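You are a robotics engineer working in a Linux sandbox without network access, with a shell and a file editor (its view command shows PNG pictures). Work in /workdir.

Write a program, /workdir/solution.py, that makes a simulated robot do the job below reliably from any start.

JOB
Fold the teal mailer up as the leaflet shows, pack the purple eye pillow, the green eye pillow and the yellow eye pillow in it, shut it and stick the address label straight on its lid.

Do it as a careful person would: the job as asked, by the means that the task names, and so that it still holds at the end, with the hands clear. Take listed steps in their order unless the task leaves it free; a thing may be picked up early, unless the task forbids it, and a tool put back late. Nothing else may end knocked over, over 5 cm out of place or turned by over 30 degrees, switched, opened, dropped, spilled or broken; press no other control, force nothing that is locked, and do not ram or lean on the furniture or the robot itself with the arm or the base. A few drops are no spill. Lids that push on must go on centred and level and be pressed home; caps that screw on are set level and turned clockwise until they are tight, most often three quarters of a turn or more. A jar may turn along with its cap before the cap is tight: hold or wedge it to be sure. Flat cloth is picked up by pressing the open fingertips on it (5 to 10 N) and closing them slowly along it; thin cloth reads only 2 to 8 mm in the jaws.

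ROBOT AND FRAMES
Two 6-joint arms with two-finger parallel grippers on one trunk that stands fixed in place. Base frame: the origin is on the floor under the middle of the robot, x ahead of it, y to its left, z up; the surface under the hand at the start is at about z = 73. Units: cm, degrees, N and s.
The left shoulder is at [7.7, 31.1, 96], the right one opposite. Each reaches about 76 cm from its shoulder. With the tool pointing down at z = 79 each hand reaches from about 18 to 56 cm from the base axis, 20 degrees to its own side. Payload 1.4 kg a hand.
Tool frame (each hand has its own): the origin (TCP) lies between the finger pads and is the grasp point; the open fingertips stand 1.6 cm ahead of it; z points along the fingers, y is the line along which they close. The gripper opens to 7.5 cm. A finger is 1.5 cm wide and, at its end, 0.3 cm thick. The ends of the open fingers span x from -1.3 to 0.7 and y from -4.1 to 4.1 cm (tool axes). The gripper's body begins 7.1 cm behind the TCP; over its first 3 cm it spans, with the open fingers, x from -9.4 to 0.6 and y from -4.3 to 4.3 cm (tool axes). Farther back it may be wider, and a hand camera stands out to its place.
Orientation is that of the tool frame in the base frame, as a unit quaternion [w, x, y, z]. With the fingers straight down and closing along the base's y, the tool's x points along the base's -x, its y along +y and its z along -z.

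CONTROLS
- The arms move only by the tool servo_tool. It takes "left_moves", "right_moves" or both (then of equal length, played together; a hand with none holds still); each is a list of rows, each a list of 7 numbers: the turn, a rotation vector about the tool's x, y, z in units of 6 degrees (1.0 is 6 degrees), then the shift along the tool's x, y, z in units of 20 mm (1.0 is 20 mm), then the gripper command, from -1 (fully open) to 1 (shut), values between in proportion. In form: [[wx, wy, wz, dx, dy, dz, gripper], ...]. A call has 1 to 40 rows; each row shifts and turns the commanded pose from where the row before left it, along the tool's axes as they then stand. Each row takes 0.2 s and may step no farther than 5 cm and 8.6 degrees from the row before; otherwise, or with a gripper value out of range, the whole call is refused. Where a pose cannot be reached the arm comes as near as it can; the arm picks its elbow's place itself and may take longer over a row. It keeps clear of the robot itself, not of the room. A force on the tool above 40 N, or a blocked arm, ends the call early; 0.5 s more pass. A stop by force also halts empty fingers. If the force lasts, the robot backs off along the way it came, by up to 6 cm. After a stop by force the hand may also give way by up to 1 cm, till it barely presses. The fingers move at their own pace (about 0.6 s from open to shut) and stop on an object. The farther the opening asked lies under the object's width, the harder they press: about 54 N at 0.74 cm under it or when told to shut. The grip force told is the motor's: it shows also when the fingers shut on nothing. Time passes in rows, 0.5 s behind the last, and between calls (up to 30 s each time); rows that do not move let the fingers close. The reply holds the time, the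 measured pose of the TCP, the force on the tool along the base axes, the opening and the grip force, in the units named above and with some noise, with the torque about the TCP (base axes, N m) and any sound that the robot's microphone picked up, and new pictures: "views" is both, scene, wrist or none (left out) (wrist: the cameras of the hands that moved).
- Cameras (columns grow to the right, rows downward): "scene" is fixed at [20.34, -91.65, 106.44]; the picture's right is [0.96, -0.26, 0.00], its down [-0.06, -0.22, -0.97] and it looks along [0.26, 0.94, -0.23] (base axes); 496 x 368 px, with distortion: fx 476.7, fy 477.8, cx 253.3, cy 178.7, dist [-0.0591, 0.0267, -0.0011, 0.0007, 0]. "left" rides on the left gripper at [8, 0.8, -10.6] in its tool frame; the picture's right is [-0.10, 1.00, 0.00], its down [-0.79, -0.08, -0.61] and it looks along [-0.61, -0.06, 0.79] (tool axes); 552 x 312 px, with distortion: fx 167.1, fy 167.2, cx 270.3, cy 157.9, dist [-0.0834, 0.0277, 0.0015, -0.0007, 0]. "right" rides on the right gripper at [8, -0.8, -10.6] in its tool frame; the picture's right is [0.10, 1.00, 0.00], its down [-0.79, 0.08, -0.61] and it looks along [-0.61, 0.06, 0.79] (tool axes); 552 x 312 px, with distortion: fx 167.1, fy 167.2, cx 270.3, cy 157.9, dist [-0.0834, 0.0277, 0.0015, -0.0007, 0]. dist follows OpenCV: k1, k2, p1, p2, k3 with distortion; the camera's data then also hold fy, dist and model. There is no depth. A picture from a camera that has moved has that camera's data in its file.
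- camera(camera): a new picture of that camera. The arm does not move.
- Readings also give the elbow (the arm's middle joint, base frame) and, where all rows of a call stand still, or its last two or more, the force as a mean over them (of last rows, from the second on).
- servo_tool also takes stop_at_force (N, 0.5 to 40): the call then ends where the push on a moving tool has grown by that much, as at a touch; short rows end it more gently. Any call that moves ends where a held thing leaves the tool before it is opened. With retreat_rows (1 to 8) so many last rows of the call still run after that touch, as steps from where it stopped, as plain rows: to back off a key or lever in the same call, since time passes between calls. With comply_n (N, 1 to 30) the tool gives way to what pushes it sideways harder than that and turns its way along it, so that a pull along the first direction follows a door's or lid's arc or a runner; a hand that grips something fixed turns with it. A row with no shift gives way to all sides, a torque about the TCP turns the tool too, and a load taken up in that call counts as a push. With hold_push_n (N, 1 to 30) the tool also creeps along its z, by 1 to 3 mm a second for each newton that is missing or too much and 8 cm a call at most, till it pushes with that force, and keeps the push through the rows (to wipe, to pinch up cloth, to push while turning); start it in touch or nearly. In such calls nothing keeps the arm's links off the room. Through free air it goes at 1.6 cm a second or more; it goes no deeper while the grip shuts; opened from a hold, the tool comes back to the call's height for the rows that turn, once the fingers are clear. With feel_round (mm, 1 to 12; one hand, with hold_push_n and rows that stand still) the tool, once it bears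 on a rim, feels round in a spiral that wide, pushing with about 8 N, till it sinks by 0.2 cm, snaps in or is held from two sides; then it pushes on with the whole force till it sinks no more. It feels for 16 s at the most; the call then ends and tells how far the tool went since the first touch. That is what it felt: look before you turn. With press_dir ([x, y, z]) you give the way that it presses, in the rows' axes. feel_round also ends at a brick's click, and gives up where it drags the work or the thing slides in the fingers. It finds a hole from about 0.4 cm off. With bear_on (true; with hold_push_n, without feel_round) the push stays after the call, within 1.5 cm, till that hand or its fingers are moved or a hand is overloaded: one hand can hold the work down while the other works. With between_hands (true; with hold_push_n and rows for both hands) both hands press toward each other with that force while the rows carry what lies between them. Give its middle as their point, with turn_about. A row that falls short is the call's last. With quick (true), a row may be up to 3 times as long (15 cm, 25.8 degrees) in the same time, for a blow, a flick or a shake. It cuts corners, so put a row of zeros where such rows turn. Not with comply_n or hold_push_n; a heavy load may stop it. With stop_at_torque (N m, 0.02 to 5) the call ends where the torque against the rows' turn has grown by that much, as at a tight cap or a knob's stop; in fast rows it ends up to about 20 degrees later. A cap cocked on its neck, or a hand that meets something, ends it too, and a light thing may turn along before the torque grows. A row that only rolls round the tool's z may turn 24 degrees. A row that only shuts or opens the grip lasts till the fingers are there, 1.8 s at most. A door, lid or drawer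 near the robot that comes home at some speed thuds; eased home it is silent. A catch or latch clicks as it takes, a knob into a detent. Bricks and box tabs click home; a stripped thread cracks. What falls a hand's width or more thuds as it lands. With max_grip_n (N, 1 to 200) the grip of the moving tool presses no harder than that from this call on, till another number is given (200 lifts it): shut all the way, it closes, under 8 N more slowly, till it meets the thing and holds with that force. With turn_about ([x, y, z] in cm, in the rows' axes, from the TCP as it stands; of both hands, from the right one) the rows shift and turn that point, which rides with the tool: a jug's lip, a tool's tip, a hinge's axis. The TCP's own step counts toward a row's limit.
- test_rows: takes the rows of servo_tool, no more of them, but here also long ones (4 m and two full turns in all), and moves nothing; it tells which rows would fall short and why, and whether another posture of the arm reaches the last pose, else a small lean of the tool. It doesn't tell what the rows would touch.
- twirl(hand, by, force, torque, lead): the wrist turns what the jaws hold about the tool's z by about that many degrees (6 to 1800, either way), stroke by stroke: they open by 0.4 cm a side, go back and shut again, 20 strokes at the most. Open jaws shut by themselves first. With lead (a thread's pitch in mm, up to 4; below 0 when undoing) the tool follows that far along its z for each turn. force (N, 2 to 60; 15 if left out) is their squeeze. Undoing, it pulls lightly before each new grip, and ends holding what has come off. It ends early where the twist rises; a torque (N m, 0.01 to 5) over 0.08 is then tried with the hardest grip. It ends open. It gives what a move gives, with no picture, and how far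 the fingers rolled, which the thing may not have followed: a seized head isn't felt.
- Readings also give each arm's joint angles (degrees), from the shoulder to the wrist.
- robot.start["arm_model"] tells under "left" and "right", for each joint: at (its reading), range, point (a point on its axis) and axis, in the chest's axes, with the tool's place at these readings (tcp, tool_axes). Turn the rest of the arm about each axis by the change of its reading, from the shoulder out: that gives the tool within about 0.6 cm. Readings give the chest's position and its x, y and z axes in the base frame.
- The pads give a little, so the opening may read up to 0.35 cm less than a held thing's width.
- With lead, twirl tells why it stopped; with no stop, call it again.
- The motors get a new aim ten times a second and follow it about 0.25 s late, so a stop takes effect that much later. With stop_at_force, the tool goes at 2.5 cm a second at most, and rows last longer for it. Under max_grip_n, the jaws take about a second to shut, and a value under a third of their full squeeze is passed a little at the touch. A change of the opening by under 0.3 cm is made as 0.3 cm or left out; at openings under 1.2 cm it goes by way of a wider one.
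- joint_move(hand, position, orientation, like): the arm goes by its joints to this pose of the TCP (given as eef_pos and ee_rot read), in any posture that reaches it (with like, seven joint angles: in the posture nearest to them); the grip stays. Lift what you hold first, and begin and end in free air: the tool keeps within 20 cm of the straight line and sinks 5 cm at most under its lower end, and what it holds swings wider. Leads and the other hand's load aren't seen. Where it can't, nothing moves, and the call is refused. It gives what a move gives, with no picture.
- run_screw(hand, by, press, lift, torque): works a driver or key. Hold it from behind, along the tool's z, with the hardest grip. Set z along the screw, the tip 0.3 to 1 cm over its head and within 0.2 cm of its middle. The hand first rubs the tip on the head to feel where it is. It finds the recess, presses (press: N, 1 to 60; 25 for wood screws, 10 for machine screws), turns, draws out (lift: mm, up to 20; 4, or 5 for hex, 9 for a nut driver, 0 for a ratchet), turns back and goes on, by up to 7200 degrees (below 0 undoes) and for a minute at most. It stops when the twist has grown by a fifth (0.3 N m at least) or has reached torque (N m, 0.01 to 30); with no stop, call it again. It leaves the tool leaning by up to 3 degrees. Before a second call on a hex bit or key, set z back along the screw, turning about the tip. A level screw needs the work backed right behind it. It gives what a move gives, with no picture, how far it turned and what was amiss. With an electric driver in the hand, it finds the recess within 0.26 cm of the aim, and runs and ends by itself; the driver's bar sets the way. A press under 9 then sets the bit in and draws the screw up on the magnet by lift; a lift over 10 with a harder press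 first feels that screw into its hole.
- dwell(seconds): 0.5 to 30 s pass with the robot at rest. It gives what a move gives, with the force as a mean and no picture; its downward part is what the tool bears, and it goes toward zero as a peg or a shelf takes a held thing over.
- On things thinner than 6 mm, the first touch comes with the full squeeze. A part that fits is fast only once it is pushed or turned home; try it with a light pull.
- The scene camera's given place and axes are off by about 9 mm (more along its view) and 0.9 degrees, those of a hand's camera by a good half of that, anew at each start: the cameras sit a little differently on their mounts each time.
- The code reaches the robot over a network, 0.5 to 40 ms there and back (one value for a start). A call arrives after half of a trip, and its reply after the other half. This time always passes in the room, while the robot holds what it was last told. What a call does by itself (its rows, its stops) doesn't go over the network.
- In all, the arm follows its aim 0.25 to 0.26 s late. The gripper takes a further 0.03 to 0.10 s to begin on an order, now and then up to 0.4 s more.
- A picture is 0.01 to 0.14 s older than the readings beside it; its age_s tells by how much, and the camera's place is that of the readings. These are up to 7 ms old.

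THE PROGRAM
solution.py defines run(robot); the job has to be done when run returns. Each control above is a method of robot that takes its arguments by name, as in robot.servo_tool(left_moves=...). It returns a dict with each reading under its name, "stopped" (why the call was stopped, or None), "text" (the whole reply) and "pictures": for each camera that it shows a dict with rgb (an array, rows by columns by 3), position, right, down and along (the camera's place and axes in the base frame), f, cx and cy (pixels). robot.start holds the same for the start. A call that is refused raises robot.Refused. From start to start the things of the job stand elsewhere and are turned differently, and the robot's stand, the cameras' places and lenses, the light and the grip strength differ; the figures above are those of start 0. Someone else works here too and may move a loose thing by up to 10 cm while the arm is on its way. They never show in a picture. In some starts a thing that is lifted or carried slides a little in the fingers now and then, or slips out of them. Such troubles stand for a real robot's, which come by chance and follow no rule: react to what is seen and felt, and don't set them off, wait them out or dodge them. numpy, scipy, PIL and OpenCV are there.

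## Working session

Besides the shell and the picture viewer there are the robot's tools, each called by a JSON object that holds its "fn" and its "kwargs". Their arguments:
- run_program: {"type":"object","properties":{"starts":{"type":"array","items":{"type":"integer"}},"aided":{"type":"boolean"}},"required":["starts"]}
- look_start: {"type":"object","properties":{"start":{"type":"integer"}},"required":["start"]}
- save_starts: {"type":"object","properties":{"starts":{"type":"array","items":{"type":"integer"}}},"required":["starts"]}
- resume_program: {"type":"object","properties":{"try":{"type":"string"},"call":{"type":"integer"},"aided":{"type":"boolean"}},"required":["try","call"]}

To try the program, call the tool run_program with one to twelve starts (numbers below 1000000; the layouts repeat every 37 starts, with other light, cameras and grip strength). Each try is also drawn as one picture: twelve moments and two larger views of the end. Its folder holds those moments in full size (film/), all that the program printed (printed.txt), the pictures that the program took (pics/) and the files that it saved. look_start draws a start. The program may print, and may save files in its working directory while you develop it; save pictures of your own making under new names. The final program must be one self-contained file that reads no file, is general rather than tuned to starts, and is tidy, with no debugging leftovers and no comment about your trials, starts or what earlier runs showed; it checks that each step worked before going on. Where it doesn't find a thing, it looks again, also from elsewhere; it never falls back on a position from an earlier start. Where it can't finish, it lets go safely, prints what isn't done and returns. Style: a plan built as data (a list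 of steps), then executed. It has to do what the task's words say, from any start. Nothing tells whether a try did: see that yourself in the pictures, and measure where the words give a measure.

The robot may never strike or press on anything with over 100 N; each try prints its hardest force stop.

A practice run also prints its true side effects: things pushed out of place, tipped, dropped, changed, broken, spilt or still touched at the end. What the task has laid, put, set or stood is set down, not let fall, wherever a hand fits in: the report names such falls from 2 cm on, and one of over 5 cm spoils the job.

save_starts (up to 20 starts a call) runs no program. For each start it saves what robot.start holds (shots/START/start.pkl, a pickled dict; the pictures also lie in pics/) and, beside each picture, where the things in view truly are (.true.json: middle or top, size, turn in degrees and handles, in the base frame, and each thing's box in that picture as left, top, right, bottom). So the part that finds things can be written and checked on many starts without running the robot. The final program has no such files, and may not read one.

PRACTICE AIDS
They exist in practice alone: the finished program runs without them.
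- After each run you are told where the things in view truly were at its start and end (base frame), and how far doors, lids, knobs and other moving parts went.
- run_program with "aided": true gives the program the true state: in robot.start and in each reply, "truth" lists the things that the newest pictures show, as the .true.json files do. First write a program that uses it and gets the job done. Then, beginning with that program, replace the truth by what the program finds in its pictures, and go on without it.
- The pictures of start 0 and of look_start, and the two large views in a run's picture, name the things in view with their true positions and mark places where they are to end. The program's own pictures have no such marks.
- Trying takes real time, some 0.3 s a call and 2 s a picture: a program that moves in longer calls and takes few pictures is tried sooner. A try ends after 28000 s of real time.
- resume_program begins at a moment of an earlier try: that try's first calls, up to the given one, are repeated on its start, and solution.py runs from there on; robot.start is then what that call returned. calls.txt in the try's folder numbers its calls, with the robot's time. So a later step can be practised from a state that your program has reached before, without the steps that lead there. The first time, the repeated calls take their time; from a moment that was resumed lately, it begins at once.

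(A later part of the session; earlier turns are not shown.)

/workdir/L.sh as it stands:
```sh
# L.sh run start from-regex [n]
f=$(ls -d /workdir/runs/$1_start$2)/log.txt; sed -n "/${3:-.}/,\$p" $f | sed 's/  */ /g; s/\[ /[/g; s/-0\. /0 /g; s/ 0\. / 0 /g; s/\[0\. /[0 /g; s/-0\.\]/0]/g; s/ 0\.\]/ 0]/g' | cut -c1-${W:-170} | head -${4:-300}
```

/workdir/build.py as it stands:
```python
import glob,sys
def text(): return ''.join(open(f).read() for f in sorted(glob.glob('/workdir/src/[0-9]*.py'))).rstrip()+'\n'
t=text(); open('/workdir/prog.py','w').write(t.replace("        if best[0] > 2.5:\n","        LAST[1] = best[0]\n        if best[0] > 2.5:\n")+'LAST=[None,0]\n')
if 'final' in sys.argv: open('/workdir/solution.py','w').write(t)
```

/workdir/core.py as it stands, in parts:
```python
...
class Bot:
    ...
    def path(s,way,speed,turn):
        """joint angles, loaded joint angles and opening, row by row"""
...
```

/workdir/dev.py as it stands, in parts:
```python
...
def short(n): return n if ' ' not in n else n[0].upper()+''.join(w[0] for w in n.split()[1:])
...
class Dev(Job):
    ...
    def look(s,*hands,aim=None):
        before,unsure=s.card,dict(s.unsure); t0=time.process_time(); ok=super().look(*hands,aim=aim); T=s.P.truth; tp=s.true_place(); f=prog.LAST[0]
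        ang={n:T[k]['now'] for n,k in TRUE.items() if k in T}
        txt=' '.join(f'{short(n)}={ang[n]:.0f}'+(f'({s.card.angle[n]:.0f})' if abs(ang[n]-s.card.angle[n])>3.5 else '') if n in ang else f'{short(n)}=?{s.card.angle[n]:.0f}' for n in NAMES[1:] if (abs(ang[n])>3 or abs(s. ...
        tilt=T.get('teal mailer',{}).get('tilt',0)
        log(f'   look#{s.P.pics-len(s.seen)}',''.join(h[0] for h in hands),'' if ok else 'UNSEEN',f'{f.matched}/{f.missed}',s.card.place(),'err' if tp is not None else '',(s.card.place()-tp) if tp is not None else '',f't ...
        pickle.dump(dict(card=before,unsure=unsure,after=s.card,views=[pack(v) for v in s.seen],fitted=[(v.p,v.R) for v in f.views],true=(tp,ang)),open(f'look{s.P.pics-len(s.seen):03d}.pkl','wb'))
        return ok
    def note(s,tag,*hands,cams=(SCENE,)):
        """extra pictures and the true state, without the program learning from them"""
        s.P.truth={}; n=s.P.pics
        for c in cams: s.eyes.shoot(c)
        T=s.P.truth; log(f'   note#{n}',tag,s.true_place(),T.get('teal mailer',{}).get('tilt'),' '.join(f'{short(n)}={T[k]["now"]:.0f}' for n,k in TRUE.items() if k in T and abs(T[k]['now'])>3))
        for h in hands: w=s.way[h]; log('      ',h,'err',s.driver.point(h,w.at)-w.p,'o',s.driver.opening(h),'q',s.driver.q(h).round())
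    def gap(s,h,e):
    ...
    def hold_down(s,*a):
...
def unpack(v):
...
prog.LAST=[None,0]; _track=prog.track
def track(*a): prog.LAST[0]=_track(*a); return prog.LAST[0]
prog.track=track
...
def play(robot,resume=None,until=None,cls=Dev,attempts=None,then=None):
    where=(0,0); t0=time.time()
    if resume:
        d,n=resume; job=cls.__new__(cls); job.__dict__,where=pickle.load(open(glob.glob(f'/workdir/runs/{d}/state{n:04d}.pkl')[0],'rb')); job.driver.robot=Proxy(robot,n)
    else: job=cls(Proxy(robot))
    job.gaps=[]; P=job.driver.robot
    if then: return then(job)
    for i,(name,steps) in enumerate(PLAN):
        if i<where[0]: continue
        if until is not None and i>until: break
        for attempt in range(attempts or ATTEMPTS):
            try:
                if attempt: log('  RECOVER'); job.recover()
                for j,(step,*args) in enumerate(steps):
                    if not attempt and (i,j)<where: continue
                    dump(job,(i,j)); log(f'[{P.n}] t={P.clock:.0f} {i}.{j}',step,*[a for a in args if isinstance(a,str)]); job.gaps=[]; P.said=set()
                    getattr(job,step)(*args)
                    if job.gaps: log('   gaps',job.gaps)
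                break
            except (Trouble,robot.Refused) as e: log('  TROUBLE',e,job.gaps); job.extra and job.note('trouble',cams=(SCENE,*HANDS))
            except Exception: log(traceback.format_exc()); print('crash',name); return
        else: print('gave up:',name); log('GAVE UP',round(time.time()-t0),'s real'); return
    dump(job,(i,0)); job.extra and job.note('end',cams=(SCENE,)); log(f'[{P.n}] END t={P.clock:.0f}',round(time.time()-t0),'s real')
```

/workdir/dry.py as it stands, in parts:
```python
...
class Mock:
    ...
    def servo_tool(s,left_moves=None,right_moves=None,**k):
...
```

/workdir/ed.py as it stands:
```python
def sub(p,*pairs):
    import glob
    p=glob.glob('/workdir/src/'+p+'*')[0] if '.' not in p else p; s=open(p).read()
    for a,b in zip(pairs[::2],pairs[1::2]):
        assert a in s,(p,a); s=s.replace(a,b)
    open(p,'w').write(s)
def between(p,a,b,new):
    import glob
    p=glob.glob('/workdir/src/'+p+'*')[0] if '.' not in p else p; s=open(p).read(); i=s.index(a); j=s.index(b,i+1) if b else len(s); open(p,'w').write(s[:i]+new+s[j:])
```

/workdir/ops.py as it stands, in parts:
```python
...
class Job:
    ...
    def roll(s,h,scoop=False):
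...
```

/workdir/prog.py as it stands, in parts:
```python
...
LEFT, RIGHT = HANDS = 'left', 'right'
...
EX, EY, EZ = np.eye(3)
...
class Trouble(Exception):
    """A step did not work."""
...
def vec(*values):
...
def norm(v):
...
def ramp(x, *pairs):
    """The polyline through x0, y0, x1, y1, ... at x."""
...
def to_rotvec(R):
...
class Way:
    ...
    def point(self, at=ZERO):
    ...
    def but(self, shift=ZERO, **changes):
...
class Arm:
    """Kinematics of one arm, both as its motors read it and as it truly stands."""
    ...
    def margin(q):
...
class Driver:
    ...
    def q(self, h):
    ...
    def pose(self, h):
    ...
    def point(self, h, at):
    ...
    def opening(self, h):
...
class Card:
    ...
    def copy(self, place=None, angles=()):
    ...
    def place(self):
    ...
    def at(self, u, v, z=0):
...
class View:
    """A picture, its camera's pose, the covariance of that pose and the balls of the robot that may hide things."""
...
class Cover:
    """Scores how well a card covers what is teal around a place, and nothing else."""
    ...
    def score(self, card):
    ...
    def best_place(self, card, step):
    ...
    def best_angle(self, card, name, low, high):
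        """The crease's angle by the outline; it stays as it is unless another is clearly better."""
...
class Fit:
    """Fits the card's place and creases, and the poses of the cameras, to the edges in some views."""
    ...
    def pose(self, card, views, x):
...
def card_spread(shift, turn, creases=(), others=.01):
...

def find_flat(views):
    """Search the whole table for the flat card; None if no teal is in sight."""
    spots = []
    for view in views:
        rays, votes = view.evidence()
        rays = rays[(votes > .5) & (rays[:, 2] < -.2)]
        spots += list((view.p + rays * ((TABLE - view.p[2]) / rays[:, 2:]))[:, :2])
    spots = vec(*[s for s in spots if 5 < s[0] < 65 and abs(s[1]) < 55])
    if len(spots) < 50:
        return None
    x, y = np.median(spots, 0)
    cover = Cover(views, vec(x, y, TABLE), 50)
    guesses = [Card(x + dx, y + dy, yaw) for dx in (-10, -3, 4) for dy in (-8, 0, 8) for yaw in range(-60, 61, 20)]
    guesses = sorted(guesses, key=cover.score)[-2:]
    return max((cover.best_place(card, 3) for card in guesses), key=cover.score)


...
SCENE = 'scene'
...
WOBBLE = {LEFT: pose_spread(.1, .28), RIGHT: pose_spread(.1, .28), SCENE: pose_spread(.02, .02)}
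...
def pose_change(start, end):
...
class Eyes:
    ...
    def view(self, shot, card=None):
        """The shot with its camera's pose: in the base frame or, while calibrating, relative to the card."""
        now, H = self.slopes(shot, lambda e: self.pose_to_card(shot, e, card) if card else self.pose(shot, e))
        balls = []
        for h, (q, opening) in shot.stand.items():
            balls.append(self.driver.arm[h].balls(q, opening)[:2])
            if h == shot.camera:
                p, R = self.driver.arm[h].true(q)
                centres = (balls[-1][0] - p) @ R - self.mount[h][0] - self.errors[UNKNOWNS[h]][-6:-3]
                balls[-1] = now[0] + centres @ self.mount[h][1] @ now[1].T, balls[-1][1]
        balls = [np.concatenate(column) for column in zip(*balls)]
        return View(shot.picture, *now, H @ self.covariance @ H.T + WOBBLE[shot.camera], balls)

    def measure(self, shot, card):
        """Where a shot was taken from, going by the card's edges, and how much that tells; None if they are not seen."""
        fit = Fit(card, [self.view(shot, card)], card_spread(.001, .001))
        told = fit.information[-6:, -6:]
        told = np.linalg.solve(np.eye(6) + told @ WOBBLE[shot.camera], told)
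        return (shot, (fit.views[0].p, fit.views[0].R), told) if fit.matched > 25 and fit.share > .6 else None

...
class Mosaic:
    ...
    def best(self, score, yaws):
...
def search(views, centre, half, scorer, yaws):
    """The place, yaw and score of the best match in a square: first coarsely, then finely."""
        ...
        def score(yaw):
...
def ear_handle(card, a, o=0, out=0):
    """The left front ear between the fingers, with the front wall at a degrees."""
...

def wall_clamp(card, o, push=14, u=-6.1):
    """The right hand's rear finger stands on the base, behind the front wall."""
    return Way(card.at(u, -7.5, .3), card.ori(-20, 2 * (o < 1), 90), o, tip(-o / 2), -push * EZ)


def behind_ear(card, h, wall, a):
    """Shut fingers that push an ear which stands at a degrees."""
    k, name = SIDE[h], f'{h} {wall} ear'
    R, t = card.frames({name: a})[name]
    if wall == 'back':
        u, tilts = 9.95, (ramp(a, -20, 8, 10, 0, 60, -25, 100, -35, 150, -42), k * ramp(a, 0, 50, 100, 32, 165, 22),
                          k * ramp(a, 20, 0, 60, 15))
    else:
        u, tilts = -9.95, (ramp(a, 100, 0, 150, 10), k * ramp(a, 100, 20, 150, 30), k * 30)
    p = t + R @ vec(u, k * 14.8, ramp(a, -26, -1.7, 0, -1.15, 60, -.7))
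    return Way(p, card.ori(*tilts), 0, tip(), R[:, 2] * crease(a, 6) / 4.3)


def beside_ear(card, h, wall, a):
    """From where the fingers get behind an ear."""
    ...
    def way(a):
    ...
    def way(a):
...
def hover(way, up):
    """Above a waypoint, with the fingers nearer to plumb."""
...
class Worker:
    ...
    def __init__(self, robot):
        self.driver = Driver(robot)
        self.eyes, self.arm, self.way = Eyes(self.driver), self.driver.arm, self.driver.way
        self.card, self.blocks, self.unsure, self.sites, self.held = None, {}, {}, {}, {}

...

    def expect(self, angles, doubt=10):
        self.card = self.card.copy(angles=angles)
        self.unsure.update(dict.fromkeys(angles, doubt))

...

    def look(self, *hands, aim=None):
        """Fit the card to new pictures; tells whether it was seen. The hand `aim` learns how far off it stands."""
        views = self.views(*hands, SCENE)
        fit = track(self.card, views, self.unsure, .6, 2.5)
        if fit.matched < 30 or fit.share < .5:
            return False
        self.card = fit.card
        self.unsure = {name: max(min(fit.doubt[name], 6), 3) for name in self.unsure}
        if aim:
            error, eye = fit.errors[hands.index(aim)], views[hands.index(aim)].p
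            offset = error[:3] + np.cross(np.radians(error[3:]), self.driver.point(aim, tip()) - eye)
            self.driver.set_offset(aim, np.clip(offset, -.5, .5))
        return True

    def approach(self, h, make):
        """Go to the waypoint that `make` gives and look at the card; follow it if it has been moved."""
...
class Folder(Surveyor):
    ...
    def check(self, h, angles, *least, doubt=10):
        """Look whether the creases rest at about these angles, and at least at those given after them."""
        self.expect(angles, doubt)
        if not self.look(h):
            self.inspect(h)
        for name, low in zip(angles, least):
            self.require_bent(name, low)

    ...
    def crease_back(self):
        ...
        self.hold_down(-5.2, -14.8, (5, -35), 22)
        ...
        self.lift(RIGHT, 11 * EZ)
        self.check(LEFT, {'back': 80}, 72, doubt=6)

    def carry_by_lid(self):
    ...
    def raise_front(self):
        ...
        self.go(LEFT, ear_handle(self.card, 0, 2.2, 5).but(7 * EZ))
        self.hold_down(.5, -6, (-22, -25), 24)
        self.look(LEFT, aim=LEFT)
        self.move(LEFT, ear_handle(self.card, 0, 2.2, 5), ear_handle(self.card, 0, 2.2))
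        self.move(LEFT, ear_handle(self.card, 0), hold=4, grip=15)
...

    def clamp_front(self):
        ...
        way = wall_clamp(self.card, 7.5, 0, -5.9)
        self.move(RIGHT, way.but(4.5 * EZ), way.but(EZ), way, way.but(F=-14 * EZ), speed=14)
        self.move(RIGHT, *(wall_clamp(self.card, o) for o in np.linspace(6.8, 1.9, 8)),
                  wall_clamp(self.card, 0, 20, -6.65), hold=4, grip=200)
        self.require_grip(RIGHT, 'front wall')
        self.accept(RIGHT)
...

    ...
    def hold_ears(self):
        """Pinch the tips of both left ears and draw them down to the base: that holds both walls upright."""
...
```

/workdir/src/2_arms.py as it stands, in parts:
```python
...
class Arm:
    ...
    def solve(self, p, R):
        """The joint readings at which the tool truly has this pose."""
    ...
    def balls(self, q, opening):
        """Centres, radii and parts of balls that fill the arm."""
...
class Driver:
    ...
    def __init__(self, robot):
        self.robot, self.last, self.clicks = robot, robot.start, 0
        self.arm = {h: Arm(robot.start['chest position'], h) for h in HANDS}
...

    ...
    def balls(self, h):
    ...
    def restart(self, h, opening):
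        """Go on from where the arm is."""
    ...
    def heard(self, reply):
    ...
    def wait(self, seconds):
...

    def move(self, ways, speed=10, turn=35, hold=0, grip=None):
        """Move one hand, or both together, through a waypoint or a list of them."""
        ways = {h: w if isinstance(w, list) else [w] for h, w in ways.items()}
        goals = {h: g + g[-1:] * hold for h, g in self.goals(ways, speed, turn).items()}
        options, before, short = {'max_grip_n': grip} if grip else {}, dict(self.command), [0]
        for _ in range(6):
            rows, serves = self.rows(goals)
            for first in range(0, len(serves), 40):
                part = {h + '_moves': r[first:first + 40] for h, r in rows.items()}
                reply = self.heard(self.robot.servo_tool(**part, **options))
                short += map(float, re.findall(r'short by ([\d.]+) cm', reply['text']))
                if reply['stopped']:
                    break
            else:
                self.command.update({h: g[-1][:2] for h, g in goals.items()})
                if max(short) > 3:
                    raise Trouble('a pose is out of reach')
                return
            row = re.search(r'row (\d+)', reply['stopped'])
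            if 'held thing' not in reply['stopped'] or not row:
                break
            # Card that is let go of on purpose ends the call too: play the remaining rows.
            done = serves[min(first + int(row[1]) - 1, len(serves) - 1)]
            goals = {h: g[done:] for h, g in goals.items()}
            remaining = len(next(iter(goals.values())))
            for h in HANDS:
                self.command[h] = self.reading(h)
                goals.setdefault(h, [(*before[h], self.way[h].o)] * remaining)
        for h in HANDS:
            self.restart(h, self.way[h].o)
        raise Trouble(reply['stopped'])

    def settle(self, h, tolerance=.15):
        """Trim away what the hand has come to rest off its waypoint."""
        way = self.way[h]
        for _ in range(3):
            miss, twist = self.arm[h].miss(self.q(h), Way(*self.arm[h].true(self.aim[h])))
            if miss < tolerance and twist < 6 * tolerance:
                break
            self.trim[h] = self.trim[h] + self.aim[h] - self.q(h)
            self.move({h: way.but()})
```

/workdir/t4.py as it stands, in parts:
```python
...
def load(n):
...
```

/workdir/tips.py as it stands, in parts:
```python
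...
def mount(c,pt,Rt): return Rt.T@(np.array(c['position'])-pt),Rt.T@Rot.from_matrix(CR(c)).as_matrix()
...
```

View /workdir/v/a.png

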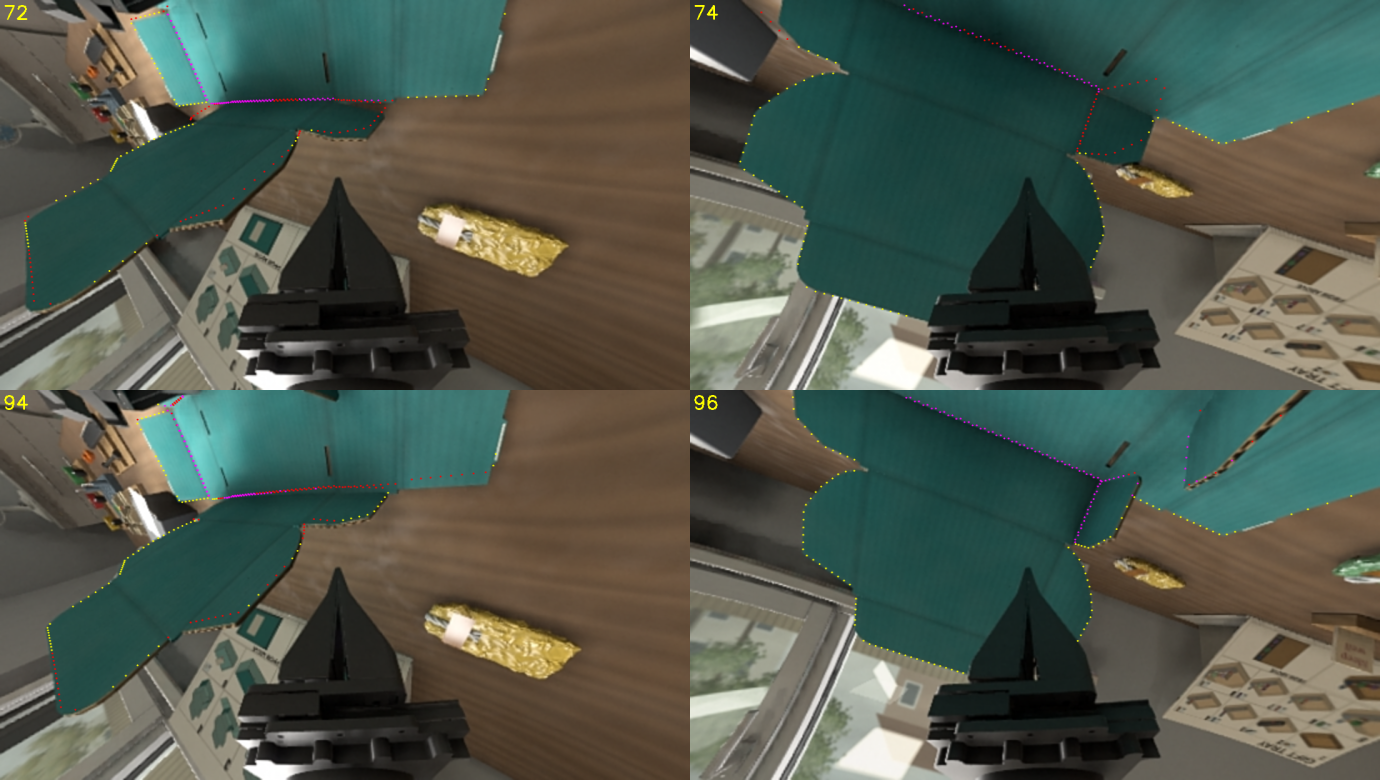

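```bash
cd /workdir; cat > t1.py <<'E'
from dev import *
def ang(c): return {short(n):round(a) for n,a in c.angle.items() if abs(a)>1.5}
for r,n in (('30',72),('30',94),('12',66)):
    L=pickle.load(open(f'runs/080_start{r}/look{n:03d}.pkl','rb')); V=[unpack(v) for v in L['views']]; tp,ta=L['true']
    print(r,n,'before',L['card'].place(),ang(L['card']),{short(k):round(v) for k,v in L['unsure'].items()}); print('  true',tp,{short(k):v for k,v in ta.items() if abs(v)>1.5}); print('  after',L['after'].place(),ang(L['after']))
    f=Fit(L['card'].copy(tp,ta),V,card_spread(.6,2.5,{**L['unsure'],'left back ear':5,'right back ear':5},.7)); print('  from truth',f.matched,f.missed,f.card.place(),ang(f.card),f.errors[0],np.sqrt(np.diag(V[0].covariance)))
E
python3 t1.py
```

```text
30 72 before [40.1  1.  -4.5] {'front': 87, 'back': 79, 'lid': 2, 'Lfe': 23, 'Lw': 13, 'Rfe': 2, 'Ri': 33} {'Ri': 3, 'Lw': 3, 'back': 3, 'lid': 3, 'Lfe': 3, 'front': 4}
  true [39.7  1.  -4.6] {'front': 85.6, 'Lbe': -12.4, 'Lw': 12.9, 'Rbe': -12.3, 'Ri': 29.4}
  after [40.3  1.  -6.4] {'front': 83, 'back': 79, 'lid': 3, 'Lfe': 23, 'Lbe': -4, 'Lw': 19, 'Rbe': -3, 'Ri': 31}
  from truth 260 38 [40.  1. -6.] {'front': 85, 'back': 80, 'Lfe': 23, 'Lbe': -13, 'Lw': 14, 'Rbe': -11, 'Ri': 29, 'Rw': -2} [-0.6  0.1 -0.4  0.3  1.8 -0.7] [0.1 0.1 0.1 0.3 0.4 0.3]
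30 94 before [40.3 -0.3 -2.3] {'front': 87, 'back': 77, 'lid': -2, 'Lfe': 73, 'Lw': 14, 'Rbe': -8, 'Ri': 32} {'Ri': 3, 'Lw': 3, 'back': 3, 'lid': 3, 'Lfe': 3, 'front': 4, 'Lbe': 3}
  true [39.9 -0.2 -2.6] {'front': 85.6, 'Lw': 13.0, 'Ri': 29.2}
  after [40.1 -0.2 -3.1] {'front': 84, 'back': 76, 'Lfe': 73, 'Lbe': -4, 'Lw': 12, 'Rbe': -8, 'Ri': 31}
  from truth 233 73 [40.1 -0.3 -3. ] {'front': 84, 'back': 76, 'Lfe': 73, 'Lbe': -6, 'Lw': 11, 'Rbe': -6, 'Ri': 31} [-0.6 -0.  -0.4  0.7  2.2 -1.2] [0.1 0.1 0.1 0.3 0.4 0.3]
12 66 before [ 40.5 -10.4  -1.7] {'front': 87, 'back': 77, 'lid': 4, 'Lfe': 20, 'Lbe': -10, 'Lw': 13, 'Rfe': 2, 'Rbe': -3, 'Ro': 11, 'Rt': 2, 'Ri': 36} {'Ri': 3, 'Lw': 3, 'back': 3, 'lid': 3, 'Lfe': 3, 'front': 4}
  true [ 39.9 -10.5  -2.8] {'front': 86.4, 'Lbe': -11.4, 'Lw': 11.1, 'Ri': 30.6}
  after [ 40.6 -10.9  -4. ] {'front': 84, 'back': 78, 'lid': 5, 'Lfe': 20, 'Lbe': -9, 'Lw': 13, 'Rbe': -6, 'Ro': 12, 'Ri': 26}
  from truth 216 89 [ 40.4 -10.8  -3.5] {'front': 86, 'back': 78, 'lid': 4, 'Lfe': 20, 'Lbe': -13, 'Lw': 12, 'Rbe': -8, 'Ri': 32} [-0.8  0.1 -0.6  1.2  2.2 -1.3] [0.1 0.1 0.1 0.3 0.4 0.3]
```

```bash
cd /workdir; cat > t1.py <<'E'
from dev import *
for r in ('30','12','33','2'):
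    st=sorted(glob.glob(f'runs/080_start{r}/state*.pkl'))[-1]; j=Dev.__new__(Dev); j.__dict__,w=pickle.load(open(st,'rb')); print('==',r); seen=[]
    for f in sorted(glob.glob(f'runs/080_start{r}/look*.pkl')):
        L=pickle.load(open(f,'rb')); v=L['views'][0]
        if len(L['views'])>2: continue
        e=pose_change((v.p,v.R),L['fitted'][0]); best=None
        for h in HANDS:
            off,turn=j.eyes.mount[h]; R=v.R@turn.T; p=v.p-R@off; q=j.arm[h].solve(p,R); d=norm(v.balls[0]-j.arm[h].balls(q,3)[0][-10]).min()
            if best is None or d<best[0]: best=d,h,q
        if norm(e[3:])>.75: print(f[-7:-4],best[1][0],best[2].round().astype(int),'pitch',round(best[2][1:4].sum()),e)
E
python3 t1.py | sed 's/  */ /g'
```

```text
== 30
072 l [ 4 70 28 81 57 -3] pitch 179 [-0.4 0. -0.3 0.5 1.1 -0.9]
094 l [ 5 71 26 81 57 0] pitch 178 [-0.6 -0.1 -0.6 0.9 2.4 -1.2]
== 12
066 l [15 78 14 79 55 16] pitch 170 [-0.7 0.2 -0.3 0.2 1.7 -1.4]
088 l [16 78 14 80 56 18] pitch 172 [-0.9 0.2 -0.5 1. 2.4 -1. ]
== 33
050 l [-7 69 62 83 32 51] pitch 214 [-0.3 -0.3 -0.2 0.2 -0.3 -0.7]
== 2
```

```bash
cd /workdir; python3 - <<'E'
from ed import *
between('2_','    def move(self, ways','    def settle','''    def move(self, ways, speed=10, turn=35, hold=0, grip=None):
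        """Move one hand, or both together, through a waypoint or a list of them."""
        ways = {h: w if isinstance(w, list) else [w] for h, w in ways.items()}
        goals = {h: g + g[-1:] * hold for h, g in self.goals(ways, speed, turn).items()}
        for _ in range(6):
            stop, done = self.play(goals, {'max_grip_n': grip} if grip else {})
            if not stop:
                self.command.update({h: g[-1][:2] for h, g in goals.items()})
                return self.synchronise(*self.adrift)
            if 'held thing' not in stop:
                break
            # Card that slides through the fingers on purpose ends the call too: play the remaining rows.
            goals = {h: g[done:] for h, g in goals.items()}
            self.command.update({h: g[0][:2] for h, g in goals.items()})
            self.synchronise(*HANDS)
        self.wait(1)
        for h in HANDS:
            self.restart(h, self.way[h].o)
        self.synchronise(*HANDS)
        raise Trouble(stop)

    def play(self, goals, options):
        """Gives the reason, if the rows were cut short, and the goal at which that was."""
        rows, serves = self.rows(goals)
        for first in range(0, len(serves), 40):
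            part = {h + '_moves': r[first:first + 40] for h, r in rows.items()}
            reply = self.heard(self.robot.servo_tool(**part, **options))
            stop = reply['stopped'] or ('a pose is out of reach' if 'out of reach' in reply['text'] else '')
            if stop:
                row = re.search(r'row (\\d+)', stop)
                return stop, serves[min(first + int(row[1]) - 1 if row else first, len(serves) - 1)]
        return None, None

    def synchronise(self, *hands):
        """Rows are steps from the commanded pose, which is unknown after a stop: give that pose outright."""
        for h in hands:
            p, R = self.command[h]
            try:
                self.heard(self.robot.joint_move(hand=h, position=p.tolist(), like=self.last[h + '_joint angles'],
                                                 orientation=np.roll(Rotation.from_matrix(R).as_quat(), 1).tolist()))
                self.adrift.discard(h)
            except self.robot.Refused:
                self.adrift.add(h)

''')
sub('2_',"self.robot, self.last, self.clicks = robot, robot.start, 0","self.robot, self.last, self.clicks, self.adrift = robot, robot.start, 0, set()")
sub('dev.py',"    job.gaps=[]; P=job.driver.robot\n","    job.gaps=[]; P=job.driver.robot; job.driver.__dict__.setdefault('adrift',set())\n    if resume: job.driver.last=robot.start if 'left_eef_pos' in robot.start else job.driver.last\n")
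sub('8b','''        self.move(RIGHT, way.but(4.5 * EZ), way.but(EZ), way, way.but(F=-14 * EZ), speed=14)
        self.move(RIGHT, *(wall_clamp(self.card, o) for o in np.linspace(6.8, 1.9, 8)),
                  wall_clamp(self.card, 0, 20, -6.65), hold=4, grip=200)
''','''        self.move(RIGHT, way.but(4.5 * EZ), way.but(EZ), way, way.but(F=-9 * EZ), speed=14)
        self.move(RIGHT, *(wall_clamp(self.card, o) for o in np.linspace(6.8, 1.9, 8)),
                  wall_clamp(self.card, 0, 11, -6.65), hold=4, grip=200)
        self.move(RIGHT, self.way[RIGHT].but(F=-17 * EZ))
''',"self.move(LEFT, ear_handle(self.card, 0, 2.2, 5), ear_handle(self.card, 0, 2.2))","self.move(LEFT, *(ear_handle(self.card, 0, 2.2, out).but(.5 * EZ) for out in (5, 0)))",
"self.hold_down(.5, -6, (-22, -25), 24)","self.hold_down(.5, -6, (-22, -25), 21)")
sub('7a',"def wall_clamp(card, o, push=14,","def wall_clamp(card, o, push=9,")
E
python3 build.py; python3 -c "
import pickle; s=pickle.load(open('/workdir/shots/0/start.pkl','rb')); print(list(s.keys()), s['left_joint angles'])"
cat > solution.py <<'E'
import sys; sys.path.insert(0,'/workdir')
from dev import *
def f(j):
    h,wall=LEFT,'back'
    j.approach(h, lambda: hover(beside_ear(j.card, h, wall, -26), 6))
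    j.move(h, beside_ear(j.card, h, wall, -26)); j.note('beside',h,cams=(h,))
    for a in (-26,-10,5,20,35,50): j.move(h,behind_ear(j.card,h,wall,a),speed=7); j.note(a,h,cams=(h,))
def run(robot): play(robot,resume=('080_start12',197),then=f)
E
```

```text
['stopped', 'text', 'clock', 'left_eef_pos', 'left_ee_rot', 'left_ft_force', 'left_torque', 'left_opening', 'left_grip_force', 'left_joint angles', 'left_elbow', 'right_eef_pos', 'right_ee_rot', 'right_ft_force', 'right_torque', 'right_opening', 'right_grip_force', 'right_joint angles', 'right_elbow', 'chest position', 'chest axes', 'pictures', 'arm_model'] [-33.6, 4.8, 0.0, 96.1, 78.7, 90.8, -33.4]
```

{"fn": "resume_program", "kwargs": {"try": "080_start12", "call": 197, "aided": true}}

```text
start 12: the program ran to its end; ended at 338 s after 17 calls; force stops 0; side effects: order box is still touched; order box front is still touched; order box left back ear is still touched; picture: runs/087_start12/film.png
truly, at the start (base frame, cm): teal mailer middle [37.3, -7.7, 73.1], turned -95.0 degrees; eye pillow middle [31.9, 19.7, 73.9], turned 146.0 degrees; teal mailer inside top [37.7, -7.7, 73.3], turned -95.0 degrees; eye pillow middle [49.9, 23.0, 73.9], turned 165.0 degrees; eye pillow middle [64.7, 17.8, 73.9], turned 169.0 degrees; address label middle [57.9, -41.7, 80.5], turned -95.0 degrees; teal mailer left inner wall middle [39.2, 13.4, 73.1], turned to 0.0 degrees (shut 90.0, open 0.0); teal mailer front wall middle [27.5, -6.8, 73.1], turned to 0.0 degrees (shut 90.0, open 0.0); teal mailer left wall top middle [38.9, 9.9, 73.1], turned to 0.0 degrees (shut 90.0, open 0.0); teal mailer left outer wall middle [38.6, 6.3, 73.1], turned to 0.0 degrees (shut 90.0, open 0.0); teal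 mailer right front ear middle [26.4, -20.3, 73.1], turned to -0.0 degrees (shut 90.0, open 0.0); teal mailer right outer wall middle [36.1, -21.8, 73.1], turned to 0.0 degrees (shut 90.0, open 0.0); teal mailer left front ear middle [28.8, 6.6, 73.1], turned to -0.0 degrees (shut 90.0, open 0.0); teal mailer right wall top middle [35.8, -25.3, 73.1], turned to 0.0 degrees (shut 90.0, open 0.0); teal mailer left back ear middle [48.3, 4.9, 73.1], turned to 0.0 degrees (shut 90.0, open 0.0); teal mailer back wall middle [47.2, -8.6, 73.1], turned to -0.0 degrees (shut 90.0, open 0.0)
truly, at the end (base frame, cm): teal mailer middle [40.8, -10.9, 73.1], turned -92.0 degrees; eye pillow middle [37.9, 27.9, 73.9], turned 89.0 degrees; teal mailer inside top [41.2, -10.9, 73.3], turned -92.0 degrees; eye pillow middle [51.7, 29.9, 73.9], turned 90.0 degrees; eye pillow middle [64.7, 17.8, 73.9], turned 169.0 degrees; address label middle [57.9, -41.7, 80.5], turned -95.0 degrees; teal mailer left back ear middle [46.3, 1.7, 76.4], turned to 39.5 degrees (shut 90.0, open 0.0); teal mailer right front ear middle [33.4, -24.1, 76.3], turned to 0.9 degrees (shut 90.0, open 0.0); teal mailer left outer wall middle [41.4, 3.2, 73.2], turned to 0.1 degrees (shut 90.0, open 0.0); teal mailer left wall top middle [41.6, 6.8, 73.2], turned to -0.1 degrees (shut 90.0, open 0.0); teal mailer left lid wing middle [48.2, 0.9, 86.3], turned to 11.1 degrees (shut 90.0, open 0.0); teal mailer right outer wall middle [40.2, -25.0, 73.2], turned to 0.4 degrees (shut 90.0, open 0.0); teal mailer front wall middle [33.9, -10.6, 76.4], turned to 86.4 degrees (shut 90.0, open 0.0); teal mailer left inner wall middle [41.7, 10.3, 73.2], turned to -0.2 degrees (shut 90.0, open 0.0); teal mailer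 left front ear middle [35.4, 2.7, 76.3], turned to 17.9 degrees (shut 90.0, open 0.0); teal mailer right wall top middle [40.0, -28.6, 73.2], turned to 0.7 degrees (shut 90.0, open 0.0)
truly, parts that move: teal mailer left inner wall turns from 90 (shut) to 0 (open) degrees: 0 at the start, -0.3 to 0 on the way, -0.2 at the end; teal mailer front wall turns from 90 (shut) to 0 (open) degrees: 0 at the start, 0 to 87.6 on the way, 86.4 at the end; teal mailer left wall top turns from 90 (shut) to 0 (open) degrees: 0 at the start, -0.2 to 0 on the way, -0.1 at the end; teal mailer left outer wall turns from 90 (shut) to 0 (open) degrees: 0 at the start, 0 to 0.4 on the way, 0.1 at the end; teal mailer right front ear turns from 90 (shut) to 0 (open) degrees: -0 at the start, -0 to 4.2 on the way, 0.9 at the end; teal mailer right outer wall turns from 90 (shut) to 0 (open) degrees: 0 at the start, -0.1 to 4.5 on the way, 0.4 at the end; teal mailer left front ear turns from 90 (shut) to 0 (open) degrees: -0 at the start, -0 to 37.9 on the way, 17.9 at the end; teal mailer right wall top turns from 90 (shut) to 0 (open) degrees: 0 at the start, -2.3 to 2.8 on the way, 0.7 at the end
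```

```bash
cd /workdir; sh L.sh 087 12; python3 crop.py 087_12 1.1 4 2 3 4 5 6 7 8 1
```

```text
 look#0 l 233/97 [40.2 -10.7 -3. ] err [0.3 -0.2 -0.2] front=86 Lbe=-11 Lw=11 Ro=0(11) Ri=31 off [-0.5 0.1 -0.5]
 note#2 beside [39.9 -10.5 -2.8] 0 front=86 Lbe=-11 Lw=11 Ri=31
 left err [0.2 -0.1 -0.2] o 0.0 q [12. 83. 23. 67. 38. 11.]
 note#3 -26 [39.9 -10.5 -2.8] 0 front=86 Lbe=-11 Lw=11 Ri=30
 left err [0.1 -0.2 0.2] o 0.0 q [15. 86. 22. 61. 38. 16.]
 note#4 -10 [39.9 -10.5 -2.8] 0 front=86 Lbe=-11 Lw=11 Ri=30
 left err [-0.2 0.1 -0.5] o 0.0 q [14. 80. 35. 58. 38. 14.]
 note#5 5 [39.9 -10.5 -2.8] 0 front=86 Lbe=-11 Lw=11 Ri=30
 left err [0.3 0.1 0.2] o 0.0 q [14. 67. 60. 40. 40. 19.]
 note#6 20 [39.9 -10.5 -1.8] 0 front=86 Lw=11 Ri=30
 left err [0.4 -0.3 0.6] o 0.0 q [15. 56. 79. 22. 44. 25.]
 note#7 35 [39.9 -10.5 -1.8] 0 front=86 Lfe=18 Lbe=19 Lw=11
 left err [0.1 0.1 -0.1] o 0.0 q [18. 46. 102. -2. 54. 39.]
 note#8 50 [39.9 -10.5 -1.8] 0 front=86 Lfe=18 Lbe=40 Lw=11
 left err [-0.1 0.1 -0.2] o 0.0 q [23. 38. 116. -17. 68. 50.]
```

View /workdir/v/a.png

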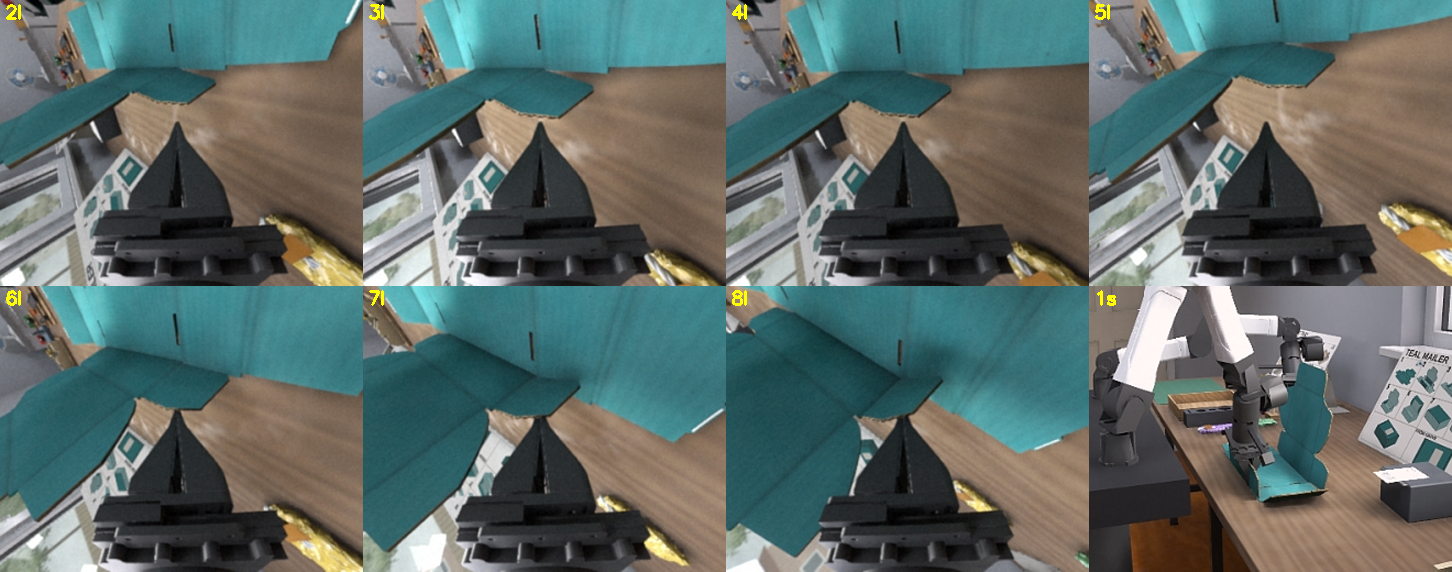

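```bash
cd /workdir; python3 - <<'E'
from ed import *
sub('7a','''        u, tilts = 9.95, (ramp(a, -20, 8, 10, 0, 60, -25, 100, -35, 150, -42), k * ramp(a, 0, 50, 100, 32, 165, 22),
                          k * ramp(a, 20, 0, 60, 15))
''','''        u = ramp(a, 30, 9.5, 80, 9.95)
        tilts = (ramp(a, 10, -12, 60, -25, 100, -35, 150, -42), k * ramp(a, 0, 47, 100, 32, 165, 22),
                 k * ramp(a, 20, 0, 60, 15))
''',"ramp(a, -26, -1.7, 0, -1.15, 60, -.7)","ramp(a, -26, -1.9, 0, -1.3, 60, -.7)")
sub('5_',"return View(shot.picture, *now, H @ self.covariance @ H.T + WOBBLE[shot.camera], balls)","""stretched = 1 if shot.camera == SCENE else ramp(shot.stand[shot.camera][0][2], 25, 12, 55, 1)
        return View(shot.picture, *now, H @ self.covariance @ H.T + stretched * WOBBLE[shot.camera], balls)""",
'''"""Where a shot was taken from, going by the card's edges, and how much that tells; None if they are not seen."""''','''"""Where a shot was taken from, going by the card's edges, and how much that tells; None if none are seen."""''')
between('4_','def track(','def find_flat','''def track(cards, views, unsure):
    """The best fit from some guesses of a card that may have moved; `unsure` tells how far the creases may be off."""
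    card = cards[0]
    cover, spread = Cover(views, card.at(4, 0, 4), 42), card_spread(.6, 2.5, unsure, .7)

    def rebent(guess):
        for name, doubt in unsure.items():
            if doubt > 7:
                low, high = np.clip(guess.angle[name] + vec(-8, 5) * doubt, -20, 178)
                guess = guess.copy(angles={name: cover.best_angle(guess, name, low, high)})
        return guess

    def quality(fit):
        return fit.matched - .7 * fit.missed + cover.score(fit.card) / 15

    best = max((Fit(guess, views, spread) for guess in (*cards, rebent(card))), key=quality)
    if best.share < .8:
        starts = [card.copy(card.place() + (x, y, 0)) for x in (0, -6, 6) for y in (0, -6, 6)]
        moved = cover.best_place(max(starts, key=cover.score), 2)
        wide = card_spread(1, 4, {name: doubt + 3 for name, doubt in unsure.items()}, 1)
        other = max((Fit(guess, views, wide) for guess in (card, moved, rebent(moved))), key=quality)
        best = other if quality(other) > quality(best) + 10 else best
    return best


''')
sub('7b','''    def look(self, *hands, aim=None):
        """Fit the card to new pictures; tells whether it was seen. The hand `aim` learns how far off it stands."""
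        views = self.views(*hands, SCENE)
        fit = track(self.card, views, self.unsure, .6, 2.5)
        if fit.matched < 30 or fit.share < .5:
            return False
        self.card = fit.card
''','''    def look(self, *hands, aim=None):
        """Fit the card to new pictures; tells whether it was seen. The hand `aim` learns how far off it stands."""
        views = self.views(*hands, SCENE)
        fit = track([self.card, *(self.card.copy(angles=angles) for angles in self.rivals)], views, self.unsure)
        if fit.matched < 30 or fit.share < .5:
            return False
        self.card = self.card.copy(fit.card.place(), {name: fit.card.angle[name] for name in self.unsure})
        self.rivals = []
''','''    def expect(self, angles, doubt=10):
        self.card = self.card.copy(angles=angles)
''','''    def expect(self, angles, doubt=10, *rivals):
        """The next look starts from these angles, and also from any rivals."""
        self.card, self.rivals = self.card.copy(angles=angles), self.rivals + list(rivals)
''',"self.card, self.blocks, self.unsure, self.sites, self.held = None, {}, {}, {}, {}","self.card, self.blocks, self.unsure, self.rivals, self.sites, self.held = None, {}, {}, [], {}, {}")
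sub('8b','''        self.expect(angles, doubt)
        if not self.look(h):''','''        self.expect(angles, doubt, {name: self.card.angle[name] for name in angles})
        if not self.look(h):''','''        self.check(LEFT, {'back': 80}, 72, doubt=6)
''','''        self.expect({'left back ear': -12, 'right back ear': -12, 'right wing': -4}, 6)
        self.check(LEFT, {'back': 80}, 72, doubt=6)
''')
sub('dev.py',"job.driver.__dict__.setdefault('adrift',set())","job.driver.__dict__.setdefault('adrift',set()); job.__dict__.setdefault('rivals',[])",
"before,unsure=s.card,dict(s.unsure);","before,unsure,rivals=s.card,dict(s.unsure),s.rivals;","dict(card=before,","dict(card=before,rivals=rivals,",
"s.driver.point(h,w.at)-w.p,'o',s.driver.opening(h),'q',s.driver.q(h).round())","s.driver.point(h,w.at)-w.p,'rot',np.degrees(to_rotvec(s.driver.pose(h)[1]@w.R.T)),'o',s.driver.opening(h),'F',vec(*s.driver.last[h+'_ft_force']).round(),*(('q',s.driver.q(h).round()) if Arm.margin(s.driver.q(h))<10 else ()))")
E
python3 build.py; cat > tt.py <<'E'
"""tt.py glob : offline tracking test; prints looks whose result is off"""
from dev import *
bad=n=0
for f in sorted(sum([glob.glob(f'/workdir/runs/{g}/look*.pkl') for g in sys.argv[1:]],[])):
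    L=pickle.load(open(f,'rb')); V=[unpack(v) for v in L['views']]; tp,ta=L['true']; c=L['card']
    if tp is None: continue
    fit=prog.track([c]+[c.copy(angles=a) for a in L.get('rivals',[])],V,L['unsure']); e=fit.card.place()-tp; n+=1
    d={short(k):f'{v:.0f}({fit.card.angle[k]:.0f})' for k,v in ta.items() if k in L['unsure'] and abs(v-fit.card.angle[k])>6}
    if norm(e[:2])>.35 or abs(e[2])>1.6 or d: bad+=1; print(f[14:-4],fit.matched,fit.missed,e,d)
print(bad,'of',n)
E
cat > solution.py <<'E'
import sys; sys.path.insert(0,'/workdir')
from dev import *
class D(Dev):
    def move(s,h,*w,**k):
        super().move(h,*w,**k)
        if getattr(s,'on',0): s.note(f'{h} {sys._getframe(1).f_lineno}',LEFT)
def f(j):
    j.expect({'left back ear':81,'right back ear':-10},4); j.on=1; j.hold_ears()
def run(robot): play(robot,resume=('080_start30',274),then=f,cls=D)
E
grep -n "def hold_ears" prog.py
```

```text
1889:    def hold_ears(self):
```

{"fn": "resume_program", "kwargs": {"try": "080_start30", "call": 274, "aided": true}}

```text
start 30: the program ran to its end; ended at 451 s after 28 calls; force stops 0; side effects: order box is still touched; order box left front ear is still touched; order box left back ear is still touched; order box left side is still touched; picture: runs/088_start30/film.png
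truly, at the start (base frame, cm): teal mailer middle [36.7, -0.6, 73.1], turned -88.0 degrees; eye pillow middle [27.8, 32.5, 73.9], turned 168.0 degrees; teal mailer inside top [37.1, -0.6, 73.3], turned -88.0 degrees; eye pillow middle [40.8, 34.3, 73.9], turned -74.0 degrees; eye pillow middle [60.6, 27.5, 73.9], turned 162.0 degrees; address label middle [46.6, -32.0, 80.5], turned -115.0 degrees; foam insert middle [36.7, 53.5, 75.3], turned -89.0 degrees; teal mailer front wall middle [26.8, -1.0, 73.1], turned to 0.0 degrees (shut 90.0, open 0.0); teal mailer right front ear middle [27.5, -14.5, 73.1], turned to -0.0 degrees (shut 90.0, open 0.0); gift tray middle [36.7, 72.0, 75.1], turned -90.0 degrees; teal mailer right outer wall middle [37.3, -14.7, 73.1], turned to 0.0 degrees (shut 90.0, open 0.0); teal mailer left front ear middle [26.3, 12.4, 73.1], turned to -0.0 degrees (shut 90.0, open 0.0); teal mailer right wall top middle [37.4, -18.3, 73.1], turned to 0.0 degrees (shut 90.0, open 0.0); teal mailer left outer wall middle [36.1, 13.5, 73.1], turned to 0.0 degrees (shut 90.0, open 0.0); teal mailer back wall middle [46.6, -0.2, 73.1], turned to -0.0 degrees (shut 90.0, open 0.0); teal mailer right inner wall middle [37.6, -21.8, 73.1], turned to 0.0 degrees (shut 90.0, open 0.0)
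truly, at the end (base frame, cm): teal mailer middle [40.7, 2.3, 74.2], turned -98.0 degrees; eye pillow middle [27.8, 32.5, 73.9], turned 168.0 degrees; teal mailer inside top [41.1, 2.3, 74.4], turned -98.0 degrees; eye pillow middle [40.8, 34.3, 73.9], turned -74.0 degrees; eye pillow middle [61.8, 26.4, 73.9], turned 171.0 degrees; address label middle [46.6, -32.0, 80.5], turned -115.0 degrees; teal mailer left outer wall middle [42.5, 16.3, 73.2], turned to 5.8 degrees (shut 90.0, open 0.0); teal mailer left front ear middle [38.3, 13.7, 76.4], turned to 87.2 degrees (shut 90.0, open 0.0); teal mailer left back ear middle [45.8, 12.6, 76.3], turned to 87.8 degrees (shut 90.0, open 0.0); teal mailer right front ear middle [32.2, -9.8, 78.7], turned to 0.6 degrees (shut 90.0, open 0.0); teal mailer left wall top middle [43.0, 19.8, 73.2], turned to 0.1 degrees (shut 90.0, open 0.0); teal mailer left inner wall middle [43.5, 23.3, 73.2], turned to -0.1 degrees (shut 90.0, open 0.0); teal mailer right outer wall middle [38.9, -11.6, 75.6], turned to -0.5 degrees (shut 90.0, open 0.0); teal mailer right wall top middle [38.4, -15.1, 75.9], turned to 0.3 degrees (shut 90.0, open 0.0); teal mailer front wall middle [33.9, 3.6, 77.4], turned to 86.5 degrees (shut 90.0, open 0.0); teal mailer back wall middle [47.4, 1.8, 77.5], turned to 89.3 degrees (shut 90.0, open 0.0)
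truly, parts that move: teal mailer front wall turns from 90 (shut) to 0 (open) degrees: 0 at the start, 0 to 88.1 on the way, 86.5 at the end; teal mailer right front ear turns from 90 (shut) to 0 (open) degrees: -0 at the start, -0 to 3.1 on the way, 0.6 at the end; teal mailer right outer wall turns from 90 (shut) to 0 (open) degrees: 0 at the start, -0.5 to 3.5 on the way, -0.5 at the end; teal mailer left front ear turns from 90 (shut) to 0 (open) degrees: -0 at the start, -0 to 169.3 on the way, 87.2 at the end; teal mailer right wall top turns from 90 (shut) to 0 (open) degrees: 0 at the start, -2.1 to 4.9 on the way, 0.3 at the end; teal mailer left outer wall turns from 90 (shut) to 0 (open) degrees: 0 at the start, 0 to 5.8 on the way, 5.8 at the end; teal mailer back wall turns from 90 (shut) to 0 (open) degrees: -0 at the start, -0.3 to 149.4 on the way, 89.3 at the end; teal mailer right inner wall turns from 90 (shut) to 0 (open) degrees: 0 at the start, 0 to 58.7 on the way, 29.2 at the end
```

```bash
cd /workdir; sh L.sh 088 30 | sed 's/Lw=.*//; s/Rbe.*//; s/Ri=.*//' | paste -s -d' \n' | cut -c1-220
```

```text
 note#0 left 1378 [39.8 -0.1 -1.6] 0 front=86 Lfe=93 Lbe=81   left err [-0.1 -0.2 0 ] rot [0.2 0.2 0 ] o 4.97 F [1. 0 1.]
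 look#1 l 286/13 [39.8 -0.2 -2.2] err [-0.1 -0.2 -0.6] front=86 Lfe=93(87) Lbe=81   note#3 left 1897 [39.8 -0.1 -1.6] 0 front=86 back=74 Lfe=93 Lbe=81
 left err [0 -0.2 0.1] rot [0.3 0 0.1] o 4.97 F [-1. 0 1.]  note#4 left 1899 [39.8 -0.1 -1.6] 0 front=86 back=74 Lfe=89 Lbe=82
 left err [-0.4 0.2 -0.2] rot [0.5 0.2 0.2] o 1.27 F [0 1. 0]  note#5 left 1900 [39.8 -0.1 -1.6] 0 front=86 back=74 Lfe=88 Lbe=88
 left err [-0.4 0.1 -0.3] rot [0.3 0.3 -0.1] o 0.28 F [0 0 0]  note#6 left 1901 [39.8 -0.1 -1.6] 0 front=86 back=81 Lfe=89 Lbe=90
 left err [-0.4 0.1 0.1] rot [0.4 0.2 0 ] o 0.28 F [0 0 5.]  note#7 left 1902 [39.7 -0.1 -1.6] 0 front=86 back=90 Lfe=87 Lbe=87
 left err [-1.3 0.5 -0.9] rot [0.8 2.8 -0.3] o 0.3 F [0 -1. 19.]  note#8 left 1903 [39.7 -0.1 -1.6] 0 front=86 back=90 Lfe=87 Lbe=87
 left err [-1.3 0.4 -0.9] rot [0.7 2.8 -0.2] o 0.23 F [0 -1. 18.]  note#9 right 1905 [39.8 -0.1 -1.6] 0 front=86 back=90 Lfe=87 Lbe=87
 left err [-1.3 0.4 -0.9] rot [0.7 2.8 -0.3] o 0.23 F [-2. 1. 20.]  note#10 right 1381 [39.8 -0.1 -1.6] 0 front=86 back=90 Lfe=87 Lbe=87 
 left err [-1.3 0.4 -0.9] rot [0.7 2.8 -0.3] o 0.23 F [-2. -1. 20.]  note#11 left 1907 [39.8 -0.1 -1.6] 2 front=87 back=90 Lfe=87 Lbe=87 
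 left err [0.4 -0.3 0.8] rot [-0.1 -1.5 -0.1] o 0.23 F [0 0 7.]  note#12 left 1717 [40. 2. -6.6] 5 front=86 back=89 Lfe=87 Lbe=88 Lo=5
 left err [-0.4 -2.1 0.5] rot [-4.3 0.4 -1.3] o 0.23 F [0 -5. 4.]  note#13 left 1909 [40. 2. -7.6] 6 front=86 back=89 Lfe=87 Lbe=88 Lo=6
 left err [-0.9 -2. 0 ] rot [-4.4 2. -1.5] o 0.23 F [3. -5. 13.]
```

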